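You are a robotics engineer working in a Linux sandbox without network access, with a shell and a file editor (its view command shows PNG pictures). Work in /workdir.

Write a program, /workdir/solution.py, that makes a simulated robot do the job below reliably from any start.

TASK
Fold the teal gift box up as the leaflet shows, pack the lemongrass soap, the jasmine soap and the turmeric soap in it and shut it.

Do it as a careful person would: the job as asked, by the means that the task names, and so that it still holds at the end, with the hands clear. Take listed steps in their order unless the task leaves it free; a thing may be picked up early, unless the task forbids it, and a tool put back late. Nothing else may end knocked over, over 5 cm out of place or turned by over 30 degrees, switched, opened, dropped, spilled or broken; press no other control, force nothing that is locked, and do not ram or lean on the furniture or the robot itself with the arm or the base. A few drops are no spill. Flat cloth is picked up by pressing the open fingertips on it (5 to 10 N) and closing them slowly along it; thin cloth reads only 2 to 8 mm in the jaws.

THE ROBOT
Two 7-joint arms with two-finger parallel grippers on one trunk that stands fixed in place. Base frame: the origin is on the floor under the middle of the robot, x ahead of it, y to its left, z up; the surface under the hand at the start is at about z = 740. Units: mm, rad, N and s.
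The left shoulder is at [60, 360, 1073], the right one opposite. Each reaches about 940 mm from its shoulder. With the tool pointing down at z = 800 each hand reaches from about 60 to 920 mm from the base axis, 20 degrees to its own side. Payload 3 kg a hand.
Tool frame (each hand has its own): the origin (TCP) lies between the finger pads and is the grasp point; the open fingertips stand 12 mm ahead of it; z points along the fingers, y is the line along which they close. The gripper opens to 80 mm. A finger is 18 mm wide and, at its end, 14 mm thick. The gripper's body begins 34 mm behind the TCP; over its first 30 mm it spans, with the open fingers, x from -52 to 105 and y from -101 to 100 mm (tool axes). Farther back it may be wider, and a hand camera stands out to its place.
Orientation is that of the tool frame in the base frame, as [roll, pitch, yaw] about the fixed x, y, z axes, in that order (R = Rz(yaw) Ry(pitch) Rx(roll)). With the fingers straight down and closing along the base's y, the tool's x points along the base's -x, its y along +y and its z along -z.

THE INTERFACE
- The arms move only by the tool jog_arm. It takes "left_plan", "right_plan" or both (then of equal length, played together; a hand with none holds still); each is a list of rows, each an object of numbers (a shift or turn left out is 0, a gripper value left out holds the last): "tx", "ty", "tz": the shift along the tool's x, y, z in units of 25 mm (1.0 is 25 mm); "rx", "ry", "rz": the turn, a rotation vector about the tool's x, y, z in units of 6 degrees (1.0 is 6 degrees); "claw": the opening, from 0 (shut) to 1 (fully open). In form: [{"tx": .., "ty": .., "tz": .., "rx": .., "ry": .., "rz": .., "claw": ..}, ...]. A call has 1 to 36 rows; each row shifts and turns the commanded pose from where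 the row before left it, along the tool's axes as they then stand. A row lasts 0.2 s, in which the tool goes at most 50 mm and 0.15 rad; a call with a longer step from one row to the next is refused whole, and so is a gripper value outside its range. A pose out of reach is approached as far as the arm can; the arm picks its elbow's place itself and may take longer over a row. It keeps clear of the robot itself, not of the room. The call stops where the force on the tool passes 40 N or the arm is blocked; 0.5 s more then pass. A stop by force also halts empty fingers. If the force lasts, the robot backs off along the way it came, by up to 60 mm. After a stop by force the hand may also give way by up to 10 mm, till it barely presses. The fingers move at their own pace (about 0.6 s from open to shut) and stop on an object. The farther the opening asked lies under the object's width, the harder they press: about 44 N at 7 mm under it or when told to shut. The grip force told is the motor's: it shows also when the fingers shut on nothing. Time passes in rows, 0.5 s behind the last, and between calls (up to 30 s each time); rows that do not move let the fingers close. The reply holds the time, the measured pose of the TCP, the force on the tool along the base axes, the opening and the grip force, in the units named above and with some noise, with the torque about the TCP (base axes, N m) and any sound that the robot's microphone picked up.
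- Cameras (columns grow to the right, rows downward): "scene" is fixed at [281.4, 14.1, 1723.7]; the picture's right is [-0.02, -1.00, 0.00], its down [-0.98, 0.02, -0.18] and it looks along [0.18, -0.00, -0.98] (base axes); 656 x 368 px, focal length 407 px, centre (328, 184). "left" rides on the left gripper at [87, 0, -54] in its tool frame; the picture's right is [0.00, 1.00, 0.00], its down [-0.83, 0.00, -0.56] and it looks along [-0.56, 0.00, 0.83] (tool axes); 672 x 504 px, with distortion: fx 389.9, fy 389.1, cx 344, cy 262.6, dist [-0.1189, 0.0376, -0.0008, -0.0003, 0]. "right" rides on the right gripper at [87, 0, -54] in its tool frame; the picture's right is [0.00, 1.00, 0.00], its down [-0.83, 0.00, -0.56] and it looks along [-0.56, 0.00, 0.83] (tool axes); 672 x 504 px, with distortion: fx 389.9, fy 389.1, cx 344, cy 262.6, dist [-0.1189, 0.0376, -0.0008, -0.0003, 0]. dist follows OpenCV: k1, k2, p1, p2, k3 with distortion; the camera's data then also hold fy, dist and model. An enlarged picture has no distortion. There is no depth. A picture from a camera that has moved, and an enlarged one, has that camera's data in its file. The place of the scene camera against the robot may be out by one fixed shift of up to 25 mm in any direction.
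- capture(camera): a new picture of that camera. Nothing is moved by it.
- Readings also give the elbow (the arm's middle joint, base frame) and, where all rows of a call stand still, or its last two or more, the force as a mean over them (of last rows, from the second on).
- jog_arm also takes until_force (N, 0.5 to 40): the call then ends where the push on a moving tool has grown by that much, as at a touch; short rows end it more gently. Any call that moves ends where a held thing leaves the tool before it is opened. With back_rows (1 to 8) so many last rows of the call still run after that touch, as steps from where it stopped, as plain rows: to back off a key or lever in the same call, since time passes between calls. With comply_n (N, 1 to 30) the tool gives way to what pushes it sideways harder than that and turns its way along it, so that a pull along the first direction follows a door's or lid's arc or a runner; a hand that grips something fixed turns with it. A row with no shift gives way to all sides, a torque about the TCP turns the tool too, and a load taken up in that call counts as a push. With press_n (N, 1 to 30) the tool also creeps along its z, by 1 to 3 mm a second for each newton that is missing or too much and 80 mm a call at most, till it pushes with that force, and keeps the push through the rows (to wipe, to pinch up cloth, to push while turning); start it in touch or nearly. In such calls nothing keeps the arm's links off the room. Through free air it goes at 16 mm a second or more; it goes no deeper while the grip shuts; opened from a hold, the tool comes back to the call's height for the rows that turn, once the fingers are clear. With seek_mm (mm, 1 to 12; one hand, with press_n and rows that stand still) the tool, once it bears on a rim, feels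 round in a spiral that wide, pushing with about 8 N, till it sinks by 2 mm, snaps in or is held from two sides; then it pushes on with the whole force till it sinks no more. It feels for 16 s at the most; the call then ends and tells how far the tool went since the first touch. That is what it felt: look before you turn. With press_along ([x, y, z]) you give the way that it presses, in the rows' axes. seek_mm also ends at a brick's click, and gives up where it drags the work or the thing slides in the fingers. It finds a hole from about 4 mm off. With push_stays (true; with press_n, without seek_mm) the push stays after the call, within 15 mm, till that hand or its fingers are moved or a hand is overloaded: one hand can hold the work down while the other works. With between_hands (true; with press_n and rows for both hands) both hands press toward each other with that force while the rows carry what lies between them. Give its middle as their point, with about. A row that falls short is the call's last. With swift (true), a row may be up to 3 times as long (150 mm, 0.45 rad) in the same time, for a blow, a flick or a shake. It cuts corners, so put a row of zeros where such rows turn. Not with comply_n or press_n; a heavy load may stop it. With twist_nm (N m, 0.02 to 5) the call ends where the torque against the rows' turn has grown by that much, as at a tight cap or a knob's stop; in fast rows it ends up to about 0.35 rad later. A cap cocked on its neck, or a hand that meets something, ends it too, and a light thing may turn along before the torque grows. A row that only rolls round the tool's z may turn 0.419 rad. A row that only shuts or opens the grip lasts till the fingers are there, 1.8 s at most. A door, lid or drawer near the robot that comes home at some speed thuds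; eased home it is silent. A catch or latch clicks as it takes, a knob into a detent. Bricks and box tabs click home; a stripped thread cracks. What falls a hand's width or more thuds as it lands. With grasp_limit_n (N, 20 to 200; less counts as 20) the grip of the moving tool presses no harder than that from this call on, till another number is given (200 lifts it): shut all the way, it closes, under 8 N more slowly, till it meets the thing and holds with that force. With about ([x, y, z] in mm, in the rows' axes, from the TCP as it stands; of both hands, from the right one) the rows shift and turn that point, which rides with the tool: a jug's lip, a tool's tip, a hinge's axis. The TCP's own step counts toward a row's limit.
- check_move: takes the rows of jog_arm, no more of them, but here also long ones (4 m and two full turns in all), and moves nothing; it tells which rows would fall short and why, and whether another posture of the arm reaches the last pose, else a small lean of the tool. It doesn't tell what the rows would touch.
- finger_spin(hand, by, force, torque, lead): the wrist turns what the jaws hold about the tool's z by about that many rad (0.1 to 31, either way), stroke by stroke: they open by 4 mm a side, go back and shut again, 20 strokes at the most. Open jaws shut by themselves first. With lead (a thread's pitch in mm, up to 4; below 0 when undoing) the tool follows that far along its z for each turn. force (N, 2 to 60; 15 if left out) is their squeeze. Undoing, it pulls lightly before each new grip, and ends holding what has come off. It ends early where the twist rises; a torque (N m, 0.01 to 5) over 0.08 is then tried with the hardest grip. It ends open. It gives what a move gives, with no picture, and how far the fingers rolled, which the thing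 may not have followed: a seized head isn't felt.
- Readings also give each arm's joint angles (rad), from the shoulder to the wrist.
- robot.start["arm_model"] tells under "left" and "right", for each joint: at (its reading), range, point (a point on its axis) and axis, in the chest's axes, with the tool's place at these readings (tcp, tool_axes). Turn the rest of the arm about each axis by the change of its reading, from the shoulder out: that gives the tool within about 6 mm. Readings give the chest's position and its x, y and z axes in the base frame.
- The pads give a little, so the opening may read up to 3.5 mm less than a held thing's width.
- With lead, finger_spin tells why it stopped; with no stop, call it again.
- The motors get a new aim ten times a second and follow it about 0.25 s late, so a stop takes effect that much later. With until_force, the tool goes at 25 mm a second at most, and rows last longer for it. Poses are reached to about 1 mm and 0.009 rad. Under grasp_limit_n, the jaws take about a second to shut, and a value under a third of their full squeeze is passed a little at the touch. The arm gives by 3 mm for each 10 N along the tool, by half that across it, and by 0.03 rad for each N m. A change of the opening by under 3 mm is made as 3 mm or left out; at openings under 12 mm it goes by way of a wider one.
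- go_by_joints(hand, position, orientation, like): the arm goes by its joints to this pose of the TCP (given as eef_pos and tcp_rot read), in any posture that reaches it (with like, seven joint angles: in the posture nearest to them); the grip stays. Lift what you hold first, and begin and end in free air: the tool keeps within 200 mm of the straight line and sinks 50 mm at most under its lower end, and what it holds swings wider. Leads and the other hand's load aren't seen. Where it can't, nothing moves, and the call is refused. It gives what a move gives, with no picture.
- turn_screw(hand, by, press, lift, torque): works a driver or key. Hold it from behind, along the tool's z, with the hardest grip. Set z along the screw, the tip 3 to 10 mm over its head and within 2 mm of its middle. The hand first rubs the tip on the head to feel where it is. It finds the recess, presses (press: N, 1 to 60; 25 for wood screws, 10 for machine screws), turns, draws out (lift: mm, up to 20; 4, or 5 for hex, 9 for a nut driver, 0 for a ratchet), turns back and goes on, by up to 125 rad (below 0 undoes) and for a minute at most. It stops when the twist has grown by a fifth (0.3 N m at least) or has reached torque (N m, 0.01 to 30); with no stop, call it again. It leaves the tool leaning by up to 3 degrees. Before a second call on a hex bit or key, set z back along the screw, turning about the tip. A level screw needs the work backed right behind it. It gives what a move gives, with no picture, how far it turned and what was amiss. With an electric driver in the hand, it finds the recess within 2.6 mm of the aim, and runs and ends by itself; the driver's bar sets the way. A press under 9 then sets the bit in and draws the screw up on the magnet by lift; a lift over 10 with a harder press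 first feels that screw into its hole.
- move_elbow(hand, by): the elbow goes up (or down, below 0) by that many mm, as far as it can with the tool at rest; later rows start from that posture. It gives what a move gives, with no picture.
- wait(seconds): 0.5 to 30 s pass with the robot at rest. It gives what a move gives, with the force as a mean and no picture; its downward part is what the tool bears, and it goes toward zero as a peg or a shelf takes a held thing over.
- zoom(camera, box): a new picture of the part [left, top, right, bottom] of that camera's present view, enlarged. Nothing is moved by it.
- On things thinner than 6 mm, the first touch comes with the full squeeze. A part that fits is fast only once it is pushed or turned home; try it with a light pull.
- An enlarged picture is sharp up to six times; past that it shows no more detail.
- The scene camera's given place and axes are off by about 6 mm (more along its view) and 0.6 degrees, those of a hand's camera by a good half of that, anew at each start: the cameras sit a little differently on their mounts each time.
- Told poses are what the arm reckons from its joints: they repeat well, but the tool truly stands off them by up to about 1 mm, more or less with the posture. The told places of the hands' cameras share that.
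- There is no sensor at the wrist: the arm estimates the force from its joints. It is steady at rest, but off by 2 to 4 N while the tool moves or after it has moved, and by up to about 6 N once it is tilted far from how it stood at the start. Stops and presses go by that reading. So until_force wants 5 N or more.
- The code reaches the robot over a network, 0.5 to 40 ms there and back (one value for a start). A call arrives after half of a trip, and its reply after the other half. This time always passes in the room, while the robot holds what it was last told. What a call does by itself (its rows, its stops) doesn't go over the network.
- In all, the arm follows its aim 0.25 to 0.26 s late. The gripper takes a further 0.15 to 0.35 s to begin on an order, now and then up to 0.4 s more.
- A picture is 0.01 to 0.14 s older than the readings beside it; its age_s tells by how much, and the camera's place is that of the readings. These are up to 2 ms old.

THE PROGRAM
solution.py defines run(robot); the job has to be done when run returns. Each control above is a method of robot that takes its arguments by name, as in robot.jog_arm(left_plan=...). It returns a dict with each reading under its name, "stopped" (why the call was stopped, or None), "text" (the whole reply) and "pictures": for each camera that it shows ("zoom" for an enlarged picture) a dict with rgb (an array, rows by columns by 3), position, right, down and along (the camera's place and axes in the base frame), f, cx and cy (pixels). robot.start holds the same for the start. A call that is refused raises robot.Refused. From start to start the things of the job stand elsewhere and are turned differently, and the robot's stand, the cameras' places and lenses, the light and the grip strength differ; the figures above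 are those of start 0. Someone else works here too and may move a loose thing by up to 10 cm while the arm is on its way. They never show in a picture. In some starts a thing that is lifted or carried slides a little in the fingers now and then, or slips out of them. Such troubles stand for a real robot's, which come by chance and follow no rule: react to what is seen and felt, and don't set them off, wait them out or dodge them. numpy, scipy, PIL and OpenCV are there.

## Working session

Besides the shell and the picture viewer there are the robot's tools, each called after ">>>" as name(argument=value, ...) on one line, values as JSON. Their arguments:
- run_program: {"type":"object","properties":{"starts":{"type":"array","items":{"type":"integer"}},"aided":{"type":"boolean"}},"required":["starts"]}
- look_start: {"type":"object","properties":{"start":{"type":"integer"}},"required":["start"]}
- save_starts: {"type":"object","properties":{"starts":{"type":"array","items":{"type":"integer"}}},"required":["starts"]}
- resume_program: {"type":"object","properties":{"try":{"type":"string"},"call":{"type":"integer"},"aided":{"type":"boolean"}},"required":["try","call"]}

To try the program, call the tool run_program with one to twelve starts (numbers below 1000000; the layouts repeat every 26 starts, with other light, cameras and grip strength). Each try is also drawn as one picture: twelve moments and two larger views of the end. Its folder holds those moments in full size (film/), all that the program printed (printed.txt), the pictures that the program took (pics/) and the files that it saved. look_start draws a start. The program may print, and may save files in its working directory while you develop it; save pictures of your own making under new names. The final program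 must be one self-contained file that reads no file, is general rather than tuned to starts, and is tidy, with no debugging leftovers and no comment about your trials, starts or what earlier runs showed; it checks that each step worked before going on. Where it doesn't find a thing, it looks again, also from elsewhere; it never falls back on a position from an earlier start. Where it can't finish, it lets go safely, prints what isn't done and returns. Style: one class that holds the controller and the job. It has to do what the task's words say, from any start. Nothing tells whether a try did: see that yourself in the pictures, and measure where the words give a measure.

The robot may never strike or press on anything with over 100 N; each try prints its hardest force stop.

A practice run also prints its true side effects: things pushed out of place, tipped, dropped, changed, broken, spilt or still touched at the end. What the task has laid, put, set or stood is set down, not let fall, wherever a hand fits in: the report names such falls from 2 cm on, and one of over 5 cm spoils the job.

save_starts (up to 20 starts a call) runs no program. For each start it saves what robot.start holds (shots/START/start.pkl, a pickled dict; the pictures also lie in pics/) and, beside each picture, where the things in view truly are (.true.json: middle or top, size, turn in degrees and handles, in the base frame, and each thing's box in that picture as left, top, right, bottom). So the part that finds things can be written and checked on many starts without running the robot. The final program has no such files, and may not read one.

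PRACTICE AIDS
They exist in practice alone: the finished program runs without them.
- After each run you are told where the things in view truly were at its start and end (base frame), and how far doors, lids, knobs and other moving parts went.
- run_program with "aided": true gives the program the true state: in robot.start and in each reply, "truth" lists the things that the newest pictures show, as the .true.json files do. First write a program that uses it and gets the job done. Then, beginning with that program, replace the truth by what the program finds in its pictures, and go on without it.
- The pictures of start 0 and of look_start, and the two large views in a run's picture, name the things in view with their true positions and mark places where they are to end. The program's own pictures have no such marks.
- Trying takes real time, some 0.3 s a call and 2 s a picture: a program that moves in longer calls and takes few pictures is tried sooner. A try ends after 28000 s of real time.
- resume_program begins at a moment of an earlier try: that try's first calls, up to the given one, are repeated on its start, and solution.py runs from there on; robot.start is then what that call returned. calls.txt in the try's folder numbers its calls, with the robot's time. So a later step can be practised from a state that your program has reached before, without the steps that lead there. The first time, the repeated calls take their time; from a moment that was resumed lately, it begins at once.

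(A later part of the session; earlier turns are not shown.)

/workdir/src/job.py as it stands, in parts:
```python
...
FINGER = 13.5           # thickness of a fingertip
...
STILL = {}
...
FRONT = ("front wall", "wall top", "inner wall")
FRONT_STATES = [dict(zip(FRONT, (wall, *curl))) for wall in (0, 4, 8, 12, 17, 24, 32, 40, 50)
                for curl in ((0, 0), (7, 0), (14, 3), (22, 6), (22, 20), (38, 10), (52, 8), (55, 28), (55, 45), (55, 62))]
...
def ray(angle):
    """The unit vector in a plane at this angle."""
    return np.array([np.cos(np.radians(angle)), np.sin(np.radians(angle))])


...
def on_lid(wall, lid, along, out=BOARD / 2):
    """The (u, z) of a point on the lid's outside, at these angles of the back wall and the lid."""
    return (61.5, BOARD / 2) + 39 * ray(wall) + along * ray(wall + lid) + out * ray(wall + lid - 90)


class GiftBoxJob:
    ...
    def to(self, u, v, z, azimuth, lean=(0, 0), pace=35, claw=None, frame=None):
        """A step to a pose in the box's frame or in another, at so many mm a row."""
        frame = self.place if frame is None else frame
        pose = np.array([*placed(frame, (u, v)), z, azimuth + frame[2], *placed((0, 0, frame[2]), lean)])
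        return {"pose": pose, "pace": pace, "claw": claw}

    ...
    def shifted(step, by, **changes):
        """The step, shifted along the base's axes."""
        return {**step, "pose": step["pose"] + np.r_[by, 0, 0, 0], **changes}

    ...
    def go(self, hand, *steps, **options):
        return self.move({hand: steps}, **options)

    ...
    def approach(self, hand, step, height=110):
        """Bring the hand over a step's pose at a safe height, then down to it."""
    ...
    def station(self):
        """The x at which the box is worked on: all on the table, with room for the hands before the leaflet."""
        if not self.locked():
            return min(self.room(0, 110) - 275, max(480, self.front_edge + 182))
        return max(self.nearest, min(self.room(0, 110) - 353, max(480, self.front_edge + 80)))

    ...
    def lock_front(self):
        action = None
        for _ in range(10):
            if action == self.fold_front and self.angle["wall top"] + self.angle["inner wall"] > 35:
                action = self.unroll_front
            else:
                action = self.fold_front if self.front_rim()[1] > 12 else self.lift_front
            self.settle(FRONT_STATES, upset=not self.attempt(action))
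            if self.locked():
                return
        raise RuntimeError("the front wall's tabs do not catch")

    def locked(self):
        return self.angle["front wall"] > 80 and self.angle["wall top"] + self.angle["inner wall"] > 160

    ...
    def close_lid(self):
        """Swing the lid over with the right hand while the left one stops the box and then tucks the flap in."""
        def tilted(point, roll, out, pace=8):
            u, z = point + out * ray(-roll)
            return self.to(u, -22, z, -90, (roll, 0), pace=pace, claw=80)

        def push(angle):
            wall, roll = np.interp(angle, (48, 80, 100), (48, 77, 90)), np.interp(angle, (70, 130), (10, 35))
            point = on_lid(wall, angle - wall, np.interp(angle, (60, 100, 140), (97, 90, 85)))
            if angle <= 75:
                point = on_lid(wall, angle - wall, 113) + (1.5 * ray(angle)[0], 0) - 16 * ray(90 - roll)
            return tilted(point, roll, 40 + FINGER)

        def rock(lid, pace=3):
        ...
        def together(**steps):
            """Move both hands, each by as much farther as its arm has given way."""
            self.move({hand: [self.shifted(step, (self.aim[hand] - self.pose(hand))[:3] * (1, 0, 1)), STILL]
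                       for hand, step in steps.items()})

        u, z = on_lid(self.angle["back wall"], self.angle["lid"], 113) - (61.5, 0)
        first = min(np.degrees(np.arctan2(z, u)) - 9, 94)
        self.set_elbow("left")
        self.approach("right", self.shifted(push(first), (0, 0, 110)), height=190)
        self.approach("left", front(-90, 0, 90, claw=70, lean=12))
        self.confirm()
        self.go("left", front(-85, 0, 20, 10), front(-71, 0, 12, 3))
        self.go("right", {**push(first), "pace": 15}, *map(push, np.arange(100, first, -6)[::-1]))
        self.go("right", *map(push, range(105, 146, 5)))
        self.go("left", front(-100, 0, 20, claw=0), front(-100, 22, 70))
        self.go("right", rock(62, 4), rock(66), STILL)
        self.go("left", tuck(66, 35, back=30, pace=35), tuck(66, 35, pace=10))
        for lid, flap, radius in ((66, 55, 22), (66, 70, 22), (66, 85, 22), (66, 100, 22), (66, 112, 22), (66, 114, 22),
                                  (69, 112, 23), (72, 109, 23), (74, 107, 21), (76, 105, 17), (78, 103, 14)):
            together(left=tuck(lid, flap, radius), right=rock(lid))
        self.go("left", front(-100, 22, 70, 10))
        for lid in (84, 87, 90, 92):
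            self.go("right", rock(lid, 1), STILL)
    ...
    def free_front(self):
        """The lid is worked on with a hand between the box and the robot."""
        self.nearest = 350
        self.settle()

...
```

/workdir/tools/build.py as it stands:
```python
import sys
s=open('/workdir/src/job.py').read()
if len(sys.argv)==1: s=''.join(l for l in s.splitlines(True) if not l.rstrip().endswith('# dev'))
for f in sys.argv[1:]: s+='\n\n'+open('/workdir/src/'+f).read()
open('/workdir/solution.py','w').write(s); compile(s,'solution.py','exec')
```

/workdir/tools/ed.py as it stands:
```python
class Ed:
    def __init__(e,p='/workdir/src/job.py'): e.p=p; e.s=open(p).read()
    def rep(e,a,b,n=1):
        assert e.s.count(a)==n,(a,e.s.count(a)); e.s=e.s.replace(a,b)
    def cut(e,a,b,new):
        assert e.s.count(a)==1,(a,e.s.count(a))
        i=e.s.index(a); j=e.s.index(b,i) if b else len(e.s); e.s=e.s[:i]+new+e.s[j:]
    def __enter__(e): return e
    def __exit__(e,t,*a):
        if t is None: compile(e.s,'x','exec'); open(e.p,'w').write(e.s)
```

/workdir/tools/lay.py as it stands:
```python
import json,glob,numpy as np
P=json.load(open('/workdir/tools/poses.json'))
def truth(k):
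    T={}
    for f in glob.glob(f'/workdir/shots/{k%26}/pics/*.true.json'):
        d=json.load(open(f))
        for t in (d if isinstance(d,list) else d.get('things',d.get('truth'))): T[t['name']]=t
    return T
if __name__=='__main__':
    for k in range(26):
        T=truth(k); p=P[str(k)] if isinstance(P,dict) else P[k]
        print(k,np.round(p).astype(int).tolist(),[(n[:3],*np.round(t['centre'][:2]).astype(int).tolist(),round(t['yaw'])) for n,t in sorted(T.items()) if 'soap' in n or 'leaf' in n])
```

```bash
cd /workdir && f=runs/084_start129/log.txt; grep -n "===" $f; sed -n '/=== 10/,/=== 13/p' $f | cut -c1-260
```

```text
1:=== 10 fold the flap (call 283)
54:=== 11 make room for the lid (call 332)
58:=== 12 fold the back wall (call 336)
74:=== 13 pack the lemongrass soap (call 351)
104:=== 14 pack the jasmine soap (call 380)
135:=== 15 pack the turmeric soap (call 409)
167:=== 16 shut the lid (call 438)
314:=== end
=== 10 fold the flap (call 283)
284 640s approach:233<hold:987 R[135.0 -50.7 109.7]a-90 F[0 -0 -0] w80/0 s52y418 err[0.3 -0.7 -0.0] RBE85 RW93 RS89 RFE90 LFE90 LS89 FW89 WT84 LBE86 LW92 IW95
285 642s approach:238<hold:987 R[135.1 -50.9 74.4]a-90 F[1 0 1] w80/0 s51y413 err[0.3 -0.7 -0.0] 
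   fit [286, 287] True [(189, 190), (156, 163)] [528.9 -0.7 0.2] err[0.6 -1.0 0.0] sp[0.7 0.0] WT77/84 IW92/95 RW91/93
288 648s land:245<hold:989 R[135.2 -50.8 3.4]a-90 F[-6 -3 16] w80/0 s51y402 err[0.6 -1.2 0.0] 
289 650s approach:233<lift_edge:1003 L[261.1 25.6 74.7]a90 F[0 -0 -1] w0/25 s53y277 err[0.3 -1.4 0.1] 
290 651s approach:238<lift_edge:1003 L[262.0 26.4 10.7]a90 F[0 0 -1] w0/24 s52y259 err[0.3 -1.4 0.1] 
291 655s land:245<lift_edge:1004 L[262.4 26.6 0.7]a90 F[-0 0 3] w0/24 s67y253 err[0.3 -1.4 0.1] 
292 657s lift_edge:1007<fold_up:1040 L[255.8 28.7 1.3]a90 F[10 1 0] w0/24 s66y282 err[1.5 -0.0 -0.7] 
293 660s lift_edge:1017<fold_up:1040 L[250.1 29.9 17.1]a90 F[10 3 -2] w0/24 s65y298 err[2.5 1.0 -1.2] FL31
294 661s fold_up:1041<fold_flap:1149 L[257.9 26.4 14.1]a90 F[0 0 -0] w0/24 s66y247 err[1.9 0.4 -1.0] FL11
295 668s let_go:324<crease:1170 L[258.2 148.3 179.8]a90 F[1 0 -0] w80/0 s66y399 err[1.7 0.2 -0.9] 
296 675s let_go:324<crease:1170 R[133.8 -151.6 171.0]a-90 F[0 0 -1] w80/0 s51y485 err[1.7 0.3 -0.8] 
   LET GO
297 677s stand_back:302<overview:583 L[258.2 147.7 269.7]a90 F[0 0 0] w80/0 s64y380 R[133.5 -152.6 261.5]a-90 F[0 0 1] w80/0 s50y481 err[1.6 0.4 -0.9] 
298 680s set_elbow:283<stand_back:304 L[258.9 149.5 269.7]a90 F[-0 -1 0] w80/0 s1y285 R[133.8 -152.4 261.3]a-90 F[0 1 -2] w80/0 s50y481 err[1.6 0.4 -0.9] 
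299 683s set_elbow:283<stand_back:304 L[258.7 149.2 269.5]a90 F[1 -0 -0] w80/0 s1y285 R[135.3 -149.1 270.3]a-89 F[-2 0 -1] w80/0 s0y310 err[1.6 0.4 -0.9] 
300 686s stand_back:305<overview:583 L[22.3 380.3 399.4]a90 F[1 0 -0] w80/0 s1y366 R[19.9 -380.1 399.9]a-90 F[0 2 -2] w80/0 s1y366 err[1.9 0.3 -0.8] 
303 688s stand_back:305<overview:583 L[21.9 199.9 400.0]a90 F[1 1 -1] w80/0 s-1y335 R[20.3 -199.5 400.2]a-90 F[0 -1 -1] w80/0 s-1y335 err[1.9 0.4 -0.9] 
   fit [301, 302, 304, 305] True [(296, 340), (581, 640)] [529.4 -1.4 0.9] err[2.4 -0.3 -0.2] sp[0.5 1.0] FW85/89 WT75/84 IW92/95 RW95/93
   read FL 3/10.9
   fit [301, 302, 304, 305] True [(307, 317), (612, 642)] [527.5 -1.7 1.0] err[0.5 -0.6 -0.1] sp[0.4 0.3] WT72/84 IW92/95 FL12/11
   soap lemongrass [301, 302, 304, 305] True [790.2 278.8 37.6] err[-0.8 -0.2 -0.4] z12
   soap jasmine [301, 302, 304, 305] True [657.8 276.9 9.1] err[-0.2 -0.1 1.1] z12
   soap turmeric [301, 302, 304, 305] True [686.8 -366.9 170.7] err[-0.2 -0.9 0.7] z12
306 694s approach:233<stand_by:295 L[32.3 123.6 180.0]a90 F[0 1 -2] w80/0 s2y306 err[0.3 -0.7 -0.1] 
307 696s rise:228<set_elbow:271 L[32.1 123.9 270.0]a90 F[0 -1 -0] w80/0 s1y319 err[0.3 -0.7 -0.1] 
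308 699s set_elbow:283<stand_by:296 L[32.4 125.0 269.7]a90 F[0 -1 -0] w80/0 s44y479 R[19.2 -198.9 400.3]a-90 F[1 0 -2] w80/0 s-1y335 err[0.3 -0.7 -0.1] 
309 700s stand_by:298<settle:964 L[32.0 124.0 179.9]a90 F[1 0 -1] w80/0 s44y476 err[0.3 -0.7 -0.1] 
310 702s approach:233<stand_by:295 R[27.7 -125.5 180.3]a-90 F[0 -0 -1] w80/0 s1y307 err[0.5 -0.6 -0.1] 
311 704s rise:228<set_elbow:271 R[27.3 -125.8 270.4]a-90 F[-0 0 -2] w80/0 s0y320 err[0.3 -0.6 -0.1] 
312 707s set_elbow:283<stand_by:296 L[32.3 124.5 180.0]a90 F[-0 -1 -0] w80/0 s44y477 R[28.1 -125.9 269.5]a-90 F[-1 1 -1] w80/0 s44y481 err[0.3 -0.6 -0.1] 
313 708s stand_by:298<settle:964 R[27.7 -125.7 180.2]a-90 F[1 0 -1] w80/0 s44y477 err[0.5 -0.6 -0.1] 
   fit [314, 315] True [(186, 192), (232, 234)] [527.6 -1.6 1.0] err[0.6 -0.5 -0.1] sp[0.8 0.0] WT72/84 IW92/95 FL11/11
   read FL 12/10.9
   fit [314, 315] True [(186, 192), (235, 238)] [527.4 -1.7 1.0] err[0.4 -0.5 -0.1] sp[0.8 -0.0] WT71/84 IW92/95 FL12/11
316 711s approach:233<hold:987 R[135.0 -50.6 110.2]a-89 F[-1 -0 -2] w80/0 s52y419 err[0.1 -0.5 -0.2] 
317 714s approach:238<hold:987 R[134.8 -50.1 74.4]a-89 F[0 -0 0] w80/0 s51y414 err[0.1 -0.5 -0.2] 
   fit [318, 319] True [(188, 189), (153, 162)] [527.3 -2.0 1.1] err[0.1 -0.8 -0.1] sp[0.8 0.1] WT71/84 IW92/95 FL13/11
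320 719s land:245<hold:989 R[135.1 -50.1 3.6]a-89 F[-6 -4 17] w80/0 s52y402 err[0.1 -1.2 0.1] 
321 721s approach:233<lift_edge:1003 L[262.2 26.9 75.7]a91 F[0 1 0] w0/23 s53y283 err[-0.1 -1.3 0.1] 
322 723s approach:238<lift_edge:1003 L[262.3 26.3 10.6]a91 F[0 0 -1] w0/23 s52y267 err[-0.1 -1.3 0.1] 
323 726s land:245<lift_edge:1004 L[262.7 26.3 0.8]a91 F[-0 -1 1] w0/23 s52y261 err[-0.1 -1.3 0.1] 
324 727s fold_up:1041<fold_flap:1149 L[262.6 26.3 0.8]a91 F[0 -1 3] w0/23 s51y261 err[-0.1 -1.3 0.1] 
325 732s fold_up:1044<fold_flap:1149 L[223.4 26.8 21.0]a91 F[6 0 5] w0/23 s52y319 err[1.5 -0.0 -0.8] FL99
326 734s fold_up:1045<fold_flap:1149 L[223.2 26.8 20.9]a91 F[6 0 5] w0/23 s52y319 R[135.0 -49.5 3.4]a-88 F[-5 -3 16] w80/0 s52y402 err[1.5 -0.0 -0.8] 
327 736s fold_up:1046<fold_flap:1149 L[248.5 25.4 57.7]a91 F[-0 0 -1] w0/23 s52y296 err[1.0 -0.3 -0.6] FL55
328 740s approach:233<stand_by:295 L[25.1 124.7 167.1]a90 F[0 0 0] w80/0 s41y471 err[0.9 -0.6 -0.5] 
329 741s approach:235<stand_by:295 L[24.9 124.6 167.3]a90 F[-0 0 -0] w80/0 s41y471 R[135.4 -49.4 3.4]a-88 F[-3 -2 16] w80/0 s52y402 err[0.9 -0.6 -0.5] 
330 744s approach:233<stand_by:295 R[27.7 -126.9 180.4]a-90 F[1 1 -1] w80/0 s43y477 err[1.0 -0.7 -0.5] 
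   fit [331, 332] True [(191, 192), (273, 274)] [526.5 -2.1 1.5] err[0.2 -0.8 -0.1] sp[0.7 0.4] WT71/84 IW92/95 FL51/55
   read FL 48/55.0
   fit [331, 332] True [(189, 191), (277, 277)] [526.4 -2.1 1.5] err[0.1 -0.8 -0.1] sp[0.7 0.5] WT71/84 IW92/95 FL49/55
=== 11 make room for the lid (call 332)
333 746s approach:233<stand_by:295 R[27.3 -126.4 180.2]a-90 F[1 0 -1] w80/0 s43y477 err[0.1 -0.8 -0.1] 
334 748s approach:233<stand_by:295 L[33.8 123.7 179.7]a90 F[0 -0 -0] w80/0 s43y473 err[0.1 -0.8 -0.1] 
   fit [335, 336] True [(168, 172), (282, 286)] [526.2 -2.4 1.5] err[-0.2 -1.1 -0.0] sp[0.6 0.4] WT71/84 IW92/95 FL48/55
=== 12 fold the back wall (call 336)
337 750s approach:233<hold:987 L[-71.9 55.1 110.3]a92 F[-1 -0 0] w80/0 s42y458 err[-0.2 -1.1 0.0] 
338 751s approach:238<hold:987 L[-71.7 55.0 74.2]a91 F[1 -0 -0] w80/0 s42y447 err[-0.2 -1.1 0.0] 
   fit [339, 340] True [(69, 80), (114, 116)] [525.8 -2.4 1.5] err[-0.6 -1.0 0.1] sp[0.8 0.4] WT71/84 IW92/95 FL48/55
341 756s land:245<hold:989 L[-71.2 54.6 3.0]a92 F[-3 4 16] w80/0 s41y425 err[-0.6 -1.0 0.1] 
342 760s approach:233<fold_back:1159 R[150.2 -91.3 150.3]a2 F[2 0 -2] w30/0 s65y353 err[-0.6 -0.8 0.0] 
343 762s approach:238<fold_back:1159 R[149.7 -92.0 72.2]a2 F[2 -0 -1] w30/0 s66y354 err[-0.6 -0.8 0.0] 
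344 765s fold_back:1160<crease:1170 R[149.5 -92.0 16.0]a1 F[0 2 0] w3/32 s65y346 err[-0.6 -0.7 0.2] RW90
345 770s fold_back:1161<crease:1170 R[44.2 -93.3 90.1]a1 F[1 -4 -2] w3/31 s44y439 err[7.6 0.8 1.0] RBE89 LID5
346 790s fold_back:1162<crease:1170 L[-70.9 54.1 3.1]a91 F[-2 2 15] w80/0 s41y424 R[44.0 -93.0 90.1]a1 F[1 -3 -2] w3/31 s44y439 err[7.4 0.2 1.0] 
347 794s fold_back:1163<crease:1170 R[73.5 -92.1 100.7]a2 F[-1 -0 -1] w24/0 s47y466 err[-1.6 -0.7 0.1] RBE85 BW46 LID-1
348 799s approach:233<stand_by:295 R[24.9 -126.2 182.0]a-90 F[1 1 -1] w80/0 s47y490 err[-1.6 -0.7 0.1] 
349 802s approach:233<stand_by:295 L[34.5 124.5 179.9]a90 F[0 -1 0] w80/0 s43y475 err[-0.9 -0.7 0.1] 
   fit [350, 351] True [(105, 122), (320, 350)] [527.6 -2.0 1.5] err[1.0 -0.3 -0.0] sp[0.8 -0.1] WT71/84 IW92/95 FL53/55
   read BW 45/45.7
   fit [350, 351] True [(231, 234), (213, 215)] [525.9 -1.9 1.4] err[-0.8 -0.2 -0.0] sp[0.8 0.5] LBE83/86 WT71/84 IW92/95 FL52/55 BW45/46
=== 13 pack the lemongrass soap (call 351)
```

```bash
cd /workdir && f=runs/084_start129/log.txt; sed -n '/=== 16/,$p' $f | head -90 | cut -c1-230
```

```text
=== 16 shut the lid (call 438)
439 967s rise:228<set_elbow:271 L[33.7 125.3 269.6]a90 F[-0 1 -1] w80/0 s44y481 err[-0.4 -0.5 0.2] 
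440 971s set_elbow:283<close_lid:1267 L[34.0 125.2 270.1]a90 F[-1 -1 -1] w80/0 s0y319 R[25.9 -125.2 180.3]a-90 F[-0 1 -1] w80/0 s44y480 err[-0.4 -0.5 0.2] 
441 974s approach:233<close_lid:1268 R[224.7 -26.1 189.7]a-88 F[0 1 -2] w80/0 s-127y221 err[-0.4 -0.5 0.2] 
442 976s let_go:324<shut:1290 L[34.1 151.5 289.8]a90 F[0 -0 0] w80/0 s-0y329 err[-0.4 -0.5 0.2] 
443 979s let_go:324<shut:1290 R[220.5 -153.7 210.5]a-88 F[0 1 -1] w80/0 s4y289 err[-0.4 -0.5 0.2] 
   LET GO
444 985s shut:1291<run:1343 L[34.2 151.3 289.8]a90 F[-0 -1 0] w80/0 s-0y329 R[220.6 -154.0 210.1]a-88 F[-0 0 -1] w80/0 s4y289 err[-0.4 -0.5 0.2] 
445 986s stand_back:302<overview:583 L[34.4 151.2 289.7]a90 F[0 -1 0] w80/0 s-0y329 R[220.6 -154.1 269.6]a-88 F[0 1 -2] w80/0 s4y290 err[-0.3 -0.5 0.3] 
446 989s stand_back:305<overview:583 L[39.8 380.9 400.4]a90 F[0 0 -1] w80/0 s2y368 R[15.5 -377.0 399.9]a-90 F[-0 2 -2] w80/0 s0y361 err[-0.0 -0.2 -0.3] 
449 991s stand_back:305<overview:583 L[34.3 201.0 399.9]a90 F[0 0 0] w80/0 s-0y335 R[22.0 -196.6 399.5]a-90 F[-1 -0 -2] w80/0 s-1y333 err[-0.3 -0.5 0.2] 
   fit [447, 448, 450, 451] True [(260, 264), (401, 410)] [520.5 -2.0 1.6] err[-0.9 -0.3 0.1] sp[0.5 0.7] LBE81/86 RBE82/85 WT68/84 IW92/95 FL52/55 BW43/44
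   read BW 40/44.3 LID 8/-0.8 FL 54/55.0
   fit [447, 448, 450, 451] True [(278, 287), (410, 418)] [520.1 -2.1 1.6] err[-1.3 -0.4 0.1] sp[0.4 1.1] LBE81/86 RBE82/85 WT66/84 IW92/95 BW42/44 LID2/-1
452 995s approach:233<stand_by:295 L[32.9 123.7 180.2]a90 F[-1 -1 0] w80/0 s1y304 err[-1.3 -0.4 0.2] 
453 997s rise:228<set_elbow:271 L[33.0 124.7 269.8]a90 F[1 1 -0] w80/0 s0y319 err[-1.3 -0.4 0.2] 
454 1000s set_elbow:283<stand_by:296 L[33.6 124.3 269.9]a90 F[1 0 0] w80/0 s44y482 R[23.5 -197.1 399.5]a-90 F[-0 2 -0] w80/0 s-1y333 err[-1.3 -0.4 0.2] 
455 1001s stand_by:298<slide_box:916 L[33.7 123.6 179.6]a90 F[0 0 1] w80/0 s43y475 err[-1.3 -0.4 0.2] 
456 1003s approach:233<stand_by:295 R[26.7 -124.1 179.7]a-91 F[0 2 -0] w80/0 s2y310 err[-1.3 -0.4 0.1] 
457 1005s rise:228<set_elbow:271 R[26.5 -124.6 270.2]a-90 F[-1 2 -2] w80/0 s1y321 err[-1.3 -0.4 0.2] 
458 1008s set_elbow:283<stand_by:296 L[33.7 123.8 179.7]a90 F[0 -1 1] w80/0 s43y475 R[26.7 -126.2 270.1]a-90 F[-1 2 -1] w80/0 s44y484 err[-1.3 -0.4 0.2] 
459 1009s stand_by:298<slide_box:916 R[26.4 -125.6 180.1]a-90 F[-0 -0 0] w80/0 s44y480 err[-1.3 -0.4 0.1] 
460 1010s slide_box:919<arrange:950 L[0.5 61.5 170.1]a91 F[1 0 -1] w80/0 s48y471 R[-0.8 -62.8 170.3]a-89 F[1 0 -1] w80/0 s48y473 err[-1.3 -0.4 0.2] 
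   fit [461, 462] True [(93, 94), (193, 196)] [521.0 -1.9 1.7] err[-0.4 -0.3 0.2] sp[0.5 0.5] WT65/84 IW92/95 LID4/-1
463 1012s slide_box:921<arrange:950 L[0.9 62.4 49.8]a91 F[-1 1 -1] w12/0 s48y454 R[-0.9 -61.8 49.9]a-89 F[2 0 1] w12/0 s49y456 err[-0.5 -0.3 0.2] 
464 1014s land:245<slide_box:923 L[2.5 62.1 29.3]a91 F[-1 1 5] w13/0 s47y445 err[-0.5 -0.3 0.2]  !! ['stopped in row 6 (left hand): the force on the tool passed its limit at 46 N (the readings are from after the stop); the command
465 1019s let_go:324<settle:970 R[-3.8 -147.5 180.0]a-89 F[0 0 -1] w80/0 s48y526 err[-0.4 -0.3 0.3] 
466 1026s let_go:324<settle:970 L[6.5 152.5 179.4]a91 F[0 -1 0] w80/0 s48y526 err[-0.4 -0.2 0.2] 
   LET GO
467 1027s stand_back:302<overview:583 L[8.0 153.9 269.1]a91 F[-0 -0 -1] w80/0 s48y529 R[-3.7 -148.1 270.1]a-89 F[-0 2 -2] w80/0 s49y529 err[-0.4 -0.2 0.2] 
468 1031s set_elbow:283<stand_back:304 L[5.5 151.8 269.8]a91 F[-0 -1 -2] w80/0 s-1y333 R[-3.7 -147.3 270.0]a-89 F[1 0 -1] w80/0 s49y528 err[-0.4 -0.2 0.2] 
469 1035s set_elbow:283<stand_back:304 L[5.3 151.4 269.9]a91 F[0 -0 -0] w80/0 s-1y333 R[-4.0 -148.2 270.0]a-89 F[1 1 -2] w80/0 s-1y331 err[-0.4 -0.2 0.2] 
470 1037s stand_back:305<overview:583 L[40.9 381.0 399.7]a90 F[-0 0 0] w80/0 s-0y357 R[17.5 -378.9 399.6]a-90 F[-0 1 -2] w80/0 s-2y352 err[-0.0 0.1 -0.3] 
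473 1039s stand_back:305<overview:583 L[35.1 200.0 399.9]a90 F[1 0 -2] w80/0 s-1y332 R[23.1 -198.7 399.3]a-90 F[1 0 0] w80/0 s-2y330 err[-0.4 -0.2 0.2] 
   fit [471, 472, 474, 475] True [(254, 262), (416, 419)] [520.3 -1.8 1.6] err[-1.0 -0.1 0.1] sp[0.5 0.7] WT64/84 LID1/-1
   read BW 40/44.3 LID 8/-0.8 FL 54/55.0
   fit [471, 472, 474, 475] True [(255, 259), (415, 420)] [520.2 -1.8 1.6] err[-1.1 -0.1 0.1] sp[0.5 0.7] WT63/84 LID2/-1
476 1043s approach:233<stand_by:295 L[32.8 123.7 180.3]a90 F[0 -0 -0] w80/0 s3y312 err[-1.1 -0.1 0.2] 
477 1045s rise:228<set_elbow:271 L[33.2 124.2 270.4]a90 F[0 0 -2] w80/0 s1y321 err[-1.1 -0.1 0.2] 
478 1048s set_elbow:283<stand_by:296 L[33.8 123.9 269.7]a90 F[-1 -0 -0] w80/0 s44y482 R[24.4 -199.1 399.7]a-90 F[0 1 -2] w80/0 s-2y330 err[-1.1 -0.1 0.2] 
479 1050s stand_by:298<slide_box:916 L[33.1 123.6 179.4]a90 F[-0 0 -0] w80/0 s43y477 err[-1.1 -0.1 0.2] 
480 1052s approach:233<stand_by:295 R[26.2 -124.3 179.8]a-90 F[-0 1 0] w80/0 s3y317 err[-1.1 -0.1 0.1] 
481 1053s rise:228<set_elbow:271 R[26.1 -126.0 269.7]a-90 F[0 1 -1] w80/0 s1y323 err[-1.1 -0.1 0.2] 
482 1056s set_elbow:283<stand_by:296 L[33.6 123.8 179.8]a90 F[-0 -1 -1] w80/0 s43y477 R[26.5 -126.2 269.9]a-90 F[-1 2 -2] w80/0 s44y484 err[-1.1 -0.1 0.2] 
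483 1057s stand_by:298<slide_box:916 R[26.2 -125.5 179.6]a-90 F[0 1 -0] w80/0 s44y480 err[-1.1 -0.1 0.1] 
484 1058s slide_box:919<arrange:950 L[1.1 61.7 170.6]a91 F[-0 0 1] w80/0 s49y472 R[-0.9 -61.9 170.6]a-89 F[2 -1 -1] w80/0 s48y473 err[-1.1 -0.2 0.1] 
   fit [485, 486] True [(111, 119), (177, 180)] [521.2 -2.2 1.7] err[-0.2 -0.6 0.2] sp[0.9 0.6] WT63/84 LID2/-1
487 1060s slide_box:921<arrange:950 L[0.8 62.1 49.7]a91 F[0 0 0] w12/0 s49y454 R[-0.8 -62.0 49.6]a-89 F[0 0 1] w12/0 s48y455 err[-0.2 -0.6 0.2] 
488 1062s land:245<slide_box:923 L[3.0 62.4 29.4]a91 F[-1 2 4] w12/0 s47y446 err[-0.2 -0.6 0.2]  !! ['stopped in row 5 (left hand): the force on the tool passed its limit at 49 N (the readings are from after the stop); the command
489 1067s let_go:324<settle:970 R[-4.0 -147.4 179.4]a-89 F[0 3 0] w80/0 s48y525 err[-0.2 -0.6 0.3] 
490 1073s let_go:324<settle:970 L[6.2 151.0 179.5]a91 F[-0 -1 -0] w80/0 s48y525 err[-0.2 -0.6 0.2] 
   LET GO
491 1075s stand_back:302<overview:583 L[7.3 152.5 269.6]a91 F[1 -0 0] w80/0 s48y529 R[-3.1 -147.5 269.4]a-89 F[0 1 -2] w80/0 s49y528 err[-0.2 -0.6 0.2] 
492 1078s set_elbow:283<stand_back:304 L[5.7 152.4 269.3]a91 F[0 0 -0] w80/0 s-0y335 R[-3.5 -147.3 269.2]a-89 F[0 0 -2] w80/0 s49y528 err[-0.2 -0.6 0.2] 
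493 1082s set_elbow:283<stand_back:304 L[5.9 152.2 269.4]a91 F[0 -1 -1] w80/0 s-0y335 R[-3.4 -148.2 269.5]a-89 F[1 1 -2] w80/0 s-1y332 err[-0.2 -0.6 0.2] 
494 1084s stand_back:305<overview:583 L[40.0 381.4 400.1]a90 F[-1 0 -1] w80/0 s1y363 R[17.6 -378.4 400.1]a-90 F[-0 3 -2] w80/0 s-1y354 err[0.2 -0.2 -0.3] 
497 1086s stand_back:305<overview:583 L[34.7 201.0 399.7]a90 F[-0 -0 -2] w80/0 s-1y334 R[22.7 -198.4 400.3]a-90 F[-0 1 -2] w80/0 s-1y331 err[-0.2 -0.6 0.2] 
   fit [495, 496, 498, 499] True [(254, 259), (421, 432)] [520.5 -2.0 1.6] err[-0.9 -0.3 0.1] sp[0.4 0.7] WT62/84 LID1/-1
   read BW 40/44.3 LID 8/-0.8 FL 54/55.0
   fit [495, 496, 498, 499] True [(255, 266), (413, 427)] [520.4 -2.0 1.6] err[-1.0 -0.3 0.1] sp[0.4 0.9] WT62/84 LID2/-1
500 1091s approach:233<stand_by:295 L[33.2 124.2 180.9]a90 F[0 -1 0] w80/0 s2y308 err[-1.0 -0.3 0.2] 
501 1093s rise:228<set_elbow:271 L[33.0 124.7 270.4]a90 F[1 -1 -0] w80/0 s0y320 err[-1.0 -0.3 0.2] 
502 1096s set_elbow:283<stand_by:296 L[33.5 124.3 270.6]a90 F[1 -1 -2] w80/0 s44y482 R[24.6 -198.9 400.2]a-90 F[-0 1 -2] w80/0 s-1y331 err[-1.0 -0.3 0.2] 
503 1097s stand_by:298<slide_box:916 L[33.9 123.9 179.6]a90 F[0 -0 -0] w80/0 s44y477 err[-1.0 -0.3 0.2] 
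504 1099s approach:233<stand_by:295 R[26.2 -125.8 179.8]a-90 F[0 -1 -1] w80/0 s3y315 err[-1.0 -0.3 0.1] 
505 1101s rise:228<set_elbow:271 R[26.7 -125.7 270.3]a-90 F[0 0 -1] w80/0 s1y322 err[-1.0 -0.3 0.2] 
506 1104s set_elbow:283<stand_by:296 L[33.9 123.7 179.9]a90 F[1 0 0] w80/0 s44y477 R[26.5 -125.4 270.1]a-90 F[-0 1 -2] w80/0 s44y484 err[-1.0 -0.3 0.2] 
507 1105s stand_by:298<slide_box:916 R[25.8 -125.6 179.8]a-90 F[-0 1 -1] w80/0 s44y479 err[-1.0 -0.3 0.1] 
508 1106s slide_box:919<arrange:950 L[0.8 61.8 170.4]a91 F[-0 -0 0] w80/0 s49y473 R[-0.9 -61.9 170.0]a-89 F[2 -1 -1] w80/0 s48y471 err[-1.0 -0.3 0.1] 
   fit [509, 510] True [(92, 94), (195, 195)] [521.1 -2.1 1.7] err[-0.3 -0.5 0.2] sp[0.8 0.7] WT62/84 LID3/-1
511 1108s slide_box:921<arrange:950 L[0.5 61.9 49.9]a91 F[1 -1 1] w12/0 s48y454 R[-0.8 -62.0 49.5]a-89 F[-0 0 1] w12/0 s49y457 err[-0.3 -0.5 0.2] 
512 1109s land:245<slide_box:923 L[2.6 61.5 29.4]a91 F[0 1 6] w13/0 s47y445 err[-0.3 -0.5 0.2]  !! ['stopped in row 5 (left hand): the force on the tool passed its limit at 46 N (the readings are from after the stop); the commande
513 1115s let_go:324<settle:970 R[-3.9 -148.2 179.7]a-89 F[-1 1 -0] w80/0 s49y528 err[-0.3 -0.5 0.3] 
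514 1122s let_go:324<settle:970 L[6.2 151.4 179.6]a91 F[-1 0 -0] w80/0 s47y523 err[-0.3 -0.4 0.2] 
   LET GO
515 1123s stand_back:302<overview:583 L[5.9 152.3 269.8]a91 F[-0 -1 -1] w80/0 s48y530 R[-3.1 -149.0 269.1]a-89 F[0 1 -2] w80/0 s49y531 err[-0.3 -0.4 0.2] 
516 1127s set_elbow:283<stand_back:304 L[5.4 151.8 270.3]a91 F[-1 -0 -0] w80/0 s-1y332 R[-2.9 -148.0 269.7]a-89 F[-1 -0 -0] w80/0 s49y530 err[-0.3 -0.4 0.2] 
517 1130s set_elbow:283<stand_back:304 L[5.5 151.8 270.1]a91 F[-0 -1 -1] w80/0 s-1y332 R[-3.7 -148.4 270.2]a-89 F[1 2 -0] w80/0 s-1y332 err[-0.3 -0.4 0.2] 
518 1133s stand_back:305<overview:583 L[39.8 381.6 399.6]a90 F[1 0 -0] w80/0 s-1y354 R[17.8 -379.1 400.3]a-90 F[-1 1 -1] w80/0 s-1y355 err[0.1 -0.1 -0.3] 
521 1135s stand_back:305<overview:583 L[34.7 200.7 399.9]a90 F[-0 1 -1] w80/0 s-2y331 R[23.0 -198.5 399.7]a-90 F[-0 0 -0] w80/0 s-1y332 err[-0.3 -0.4 0.2] 
   fit [519, 520, 522, 523] True [(281, 286), (416, 428)] [520.4 -1.9 1.6] err[-0.9 -0.2 0.1] sp[0.5 0.7] WT61/84 LID2/-1
   read BW 40/44.3 LID 8/-0.8 FL 54/55.0
   fit [519, 520, 522, 523] True [(285, 293), (415, 425)] [520.3 -1.9 1.6] err[-1.0 -0.3 0.1] sp[0.5 0.8] WT60/84 BW41/44 LID3/-1
524 1139s approach:233<stand_by:295 L[33.1 123.7 179.7]a90 F[-0 0 -1] w80/0 s3y314 err[-1.0 -0.3 0.2] 
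525 1141s rise:228<set_elbow:271 L[33.4 124.2 270.4]a90 F[0 -0 -1] w80/0 s1y322 err[-1.0 -0.3 0.2] 
526 1143s set_elbow:283<stand_by:296 L[33.6 124.6 269.5]a90 F[-0 0 0] w80/0 s44y483 R[24.6 -198.5 400.1]a-90 F[0 1 -0] w80/0 s-1y331 err[-1.0 -0.3 0.2] 
527 1144s stand_by:298<slide_box:916 L[33.0 124.0 179.9]a90 F[-0 -1 0] w80/0 s44y477 err[-1.0 -0.3 0.2] 
528 1146s approach:233<stand_by:295 R[26.3 -125.5 180.5]a-90 F[-0 1 0] w80/0 s3y315 err[-1.0 -0.3 0.1] 
529 1148s rise:228<set_elbow:271 R[25.6 -125.8 270.1]a-90 F[1 -0 -1] w80/0 s1y322 err[-1.0 -0.3 0.2] 
530 1151s set_elbow:283<stand_by:296 L[33.4 123.8 180.0]a90 F[-0 -0 -1] w80/0 s44y478 R[26.6 -126.3 269.6]a-90 F[-0 0 -2] w80/0 s44y484 err[-1.0 -0.3 0.2] 
```

```bash
cd /workdir && cat > /tmp/e.py <<'E'
from ed import Ed
with Ed() as e:
    e.rep('''        """The x at which the box is worked on: all on the table, with room for the hands before the leaflet."""''',
          '''        """The x at which the box is worked on: on the table, within reach, with room for the hands before the leaflet."""''')
    e.rep("max(480, self.front_edge + 80)))","max(440, self.front_edge + 35)))")
    e.rep('''        """The lid is worked on with a hand between the box and the robot."""
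        self.nearest = 350
''','''        """The lid is worked on with the whole floor on the table and a hand between the box and the robot."""
        self.nearest = max(350, self.front_edge + 68)
''')
    e.rep('''            if self.locked():
                return
        raise RuntimeError("the front wall's tabs do not catch")
''','''            if self.locked():
                self.angle.update(FRONT_STATES[-1])
                self.creased = [name for name in self.creased if name not in FRONT]
                return
        raise RuntimeError("the front wall's tabs do not catch")
''')
    e.rep('''        def tilted(point, roll, out, pace=8):
            u, z = point + out * ray(-roll)
            return self.to(u, -22, z, -90, (roll, 0), pace=pace, claw=80)

        def push(angle):
''','''        def tilted(point, roll, out, pace=8, claw=80):
            u, z = point + out * ray(-roll)
            return self.to(u, -22, z, -90, (roll, 0), pace=pace, claw=claw)

        def push(angle):
            """A finger's back pushes the lid; the hand stays shut while the lid leans away, which spares reach."""
''')
    e.rep('''            return tilted(point, roll, 40 + FINGER)
''','''            gap = 0 if angle <= 75 else 80
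            return tilted(point, roll, gap / 2 + FINGER, claw=gap)
''')
    e.rep('''        self.approach("right", self.shifted(push(first), (0, 0, 110)), height=190)
''','''        start = push(first)
        self.approach("right", {**start, "pose": np.r_[start["pose"][:2], max(185, z + 70), start["pose"][3], 0, 0]})
''')
    e.rep('''        self.go("right", {**push(first), "pace": 15}, *map(push, np.arange(100, first, -6)[::-1]))
        self.go("right", *map(push, range(105, 146, 5)))
''','''        self.go("right", {**start, "pace": 15}, *map(push, np.arange(72, first, -6)[::-1]), STILL)
        self.go("right", {**push(max(88, first)), "pace": 20}, *[STILL] * 4, *map(push, range(95, 146, 5)))
''')
E
./py /tmp/e.py; sed -n '/def close_lid/,/def shut/p' src/job.py; cat > /tmp/q.py <<'E'
import off,numpy as np,job as J
from job import *
def push(angle):
    wall, roll = np.interp(angle, (48, 80, 100), (48, 77, 90)), np.interp(angle, (70, 130), (10, 35))
    point = on_lid(wall, angle - wall, np.interp(angle, (60, 100, 140), (97, 90, 85)))
    if angle <= 75:
        point = on_lid(wall, angle - wall, 113) + (1.5 * ray(angle)[0], 0) - 16 * ray(90 - roll)
    gap=0 if angle<=75 else 80
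    return point.round(),(point+(gap/2+13.5)*ray(-roll)).round(),round(roll)
for a in (36,42,54,66,72,75,76,82,88,95,100,105): print(a,*push(a))
E
./py /tmp/q.py
```

```text
    def close_lid(self):
        """Swing the lid over with the right hand while the left one stops the box and then tucks the flap in."""
        def tilted(point, roll, out, pace=8, claw=80):
            u, z = point + out * ray(-roll)
            return self.to(u, -22, z, -90, (roll, 0), pace=pace, claw=claw)

        def push(angle):
            """A finger's back pushes the lid; the hand stays shut while the lid leans away, which spares reach."""
            wall, roll = np.interp(angle, (48, 80, 100), (48, 77, 90)), np.interp(angle, (70, 130), (10, 35))
            point = on_lid(wall, angle - wall, np.interp(angle, (60, 100, 140), (97, 90, 85)))
            if angle <= 75:
                point = on_lid(wall, angle - wall, 113) + (1.5 * ray(angle)[0], 0) - 16 * ray(90 - roll)
            gap = 0 if angle <= 75 else 80
            return tilted(point, roll, gap / 2 + FINGER, claw=gap)

        def rock(lid, pace=3):
            """One fingertip backs the back wall; the other bears on the lid."""
            heel = np.array([63.0, 25.0])
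            return tilted(heel, np.degrees(np.arccos((heel - on_lid(90, lid, 0)) @ ray(lid) / 80)) - lid, -40, pace)

        def front(u, v, z, pace=35, claw=None, lean=30):
            return self.to(u, v, z, 180, (-lean, 0), pace=pace, claw=claw)

        def tuck(lid, flap, radius=22, back=0, pace=3):
            u, z = on_lid(90, lid, 113, 0) + radius * ray(90 + lid + flap) + 1.5 * ray(lid + flap)
            return front(u - 7.6 - back, 22, max(z, 51.5) - 4.4, pace)

        def together(**steps):
            """Move both hands, each by as much farther as its arm has given way."""
            self.move({hand: [self.shifted(step, (self.aim[hand] - self.pose(hand))[:3] * (1, 0, 1)), STILL]
                       for hand, step in steps.items()})

        u, z = on_lid(self.angle["back wall"], self.angle["lid"], 113) - (61.5, 0)
        first = min(np.degrees(np.arctan2(z, u)) - 9, 94)
        self.set_elbow("left")
        start = push(first)
        self.approach("right", {**start, "pose": np.r_[start["pose"][:2], max(185, z + 70), start["pose"][3], 0, 0]})
        self.approach("left", front(-90, 0, 90, claw=70, lean=12))
        self.confirm()
        self.go("left", front(-85, 0, 20, 10), front(-71, 0, 12, 3))
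        self.go("right", {**start, "pace": 15}, *map(push, np.arange(72, first, -6)[::-1]), STILL)
        self.go("right", {**push(max(88, first)), "pace": 20}, *[STILL] * 4, *map(push, range(95, 146, 5)))
        self.go("left", front(-100, 0, 20, claw=0), front(-100, 22, 70))
        self.go("right", rock(62, 4), rock(66), STILL)
        self.go("left", tuck(66, 35, back=30, pace=35), tuck(66, 35, pace=10))
        for lid, flap, radius in ((66, 55, 22), (66, 70, 22), (66, 85, 22), (66, 100, 22), (66, 112, 22), (66, 114, 22),
                                  (69, 112, 23), (72, 109, 23), (74, 107, 21), (76, 105, 17), (78, 103, 14)):
            together(left=tuck(lid, flap, radius), right=rock(lid))
        self.go("left", front(-100, 22, 70, 10))
        for lid in (84, 87, 90, 92):
            self.go("right", rock(lid, 1), STILL)
        self.pause(6)
        self.go("right", rock(80, 2), STILL, self.shifted(rock(80), (15, 0, 40), pace=6), self.to(50, -100, 180, -90))
        self.go("left", front(-85, 22, 110, lean=12), self.to(30, 125, 175, 90, claw=80))
        self.angle.update({"back wall": 88, "lid": 92, "flap": 88})

    def shut(self):
36 [178.  80.] [192.  78.] 10
42 [171.  89.] [184.  87.] 10
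54 [150. 108.] [164. 105.] 10
66 [124. 124.] [137. 121.] 10
72 [109. 129.] [122. 127.] 11
75 [101. 132.] [114. 129.] 12
76 [ 97. 130.] [149. 118.] 12
82 [ 84. 132.] [136. 118.] 15
88 [ 72. 132.] [123. 116.] 18
95 [ 57. 131.] [107. 112.] 20
100 [ 47. 129.] [ 97. 109.] 22
105 [ 40. 127.] [ 88. 105.] 25
```

```bash
cd /workdir && ./py tools/dry.py 25 444 | tail -5; ./py tools/dry.py 3 196 | tail -3; ./py tools/build.py t_log.py t_opt.py; cat tools/tr.sh
```

```text
drag_box [496.   0.   0.] 
drag_box [479.   0.   0.] 
drag_box [512.   0.   0.] 
The box is folded, packed and shut.
2871 296 {'fold_up:1044': (4, 'bump/body'), 'fold_up:1046': (4, 'body/bump'), 'fold_ear:1065': (8, 'body/bump'), 'fold_up:1040': (8, 'bump/body'), 'fold_up:1041': (9, 'bump/body'), 'close_lid:1284': (8, 'body/bump'), 'close_lid:1285': (8, 'bump/body')}
drag_box [350.   0.   0.] 
The box is folded, packed and shut.
3120 323 {'fold_up:1044': (4, 'bump/body'), 'fold_up:1046': (4, 'body/bump'), 'fold_ear:1065': (8, 'body/bump'), 'fold_up:1040': (8, 'bump/body'), 'fold_up:1041': (9, 'bump/body'), 'close_lid:1284': (8, 'body/bump'), 'close_lid:1285': (8, 'bump/body')}
#!/bin/bash
# show troubles with context
f=runs/$1/log.txt
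grep -n -B${2:-3} -A${3:-1} "passed its limit\|out of reach\|REFUSED\|LET GO" $f | grep -v "let_go" | sed -e 's/!! \[.\(stopped in row [0-9]* ([a-z]* hand)\): the force on the tool/!! \1/' | cut -c1-${4:-235}
```

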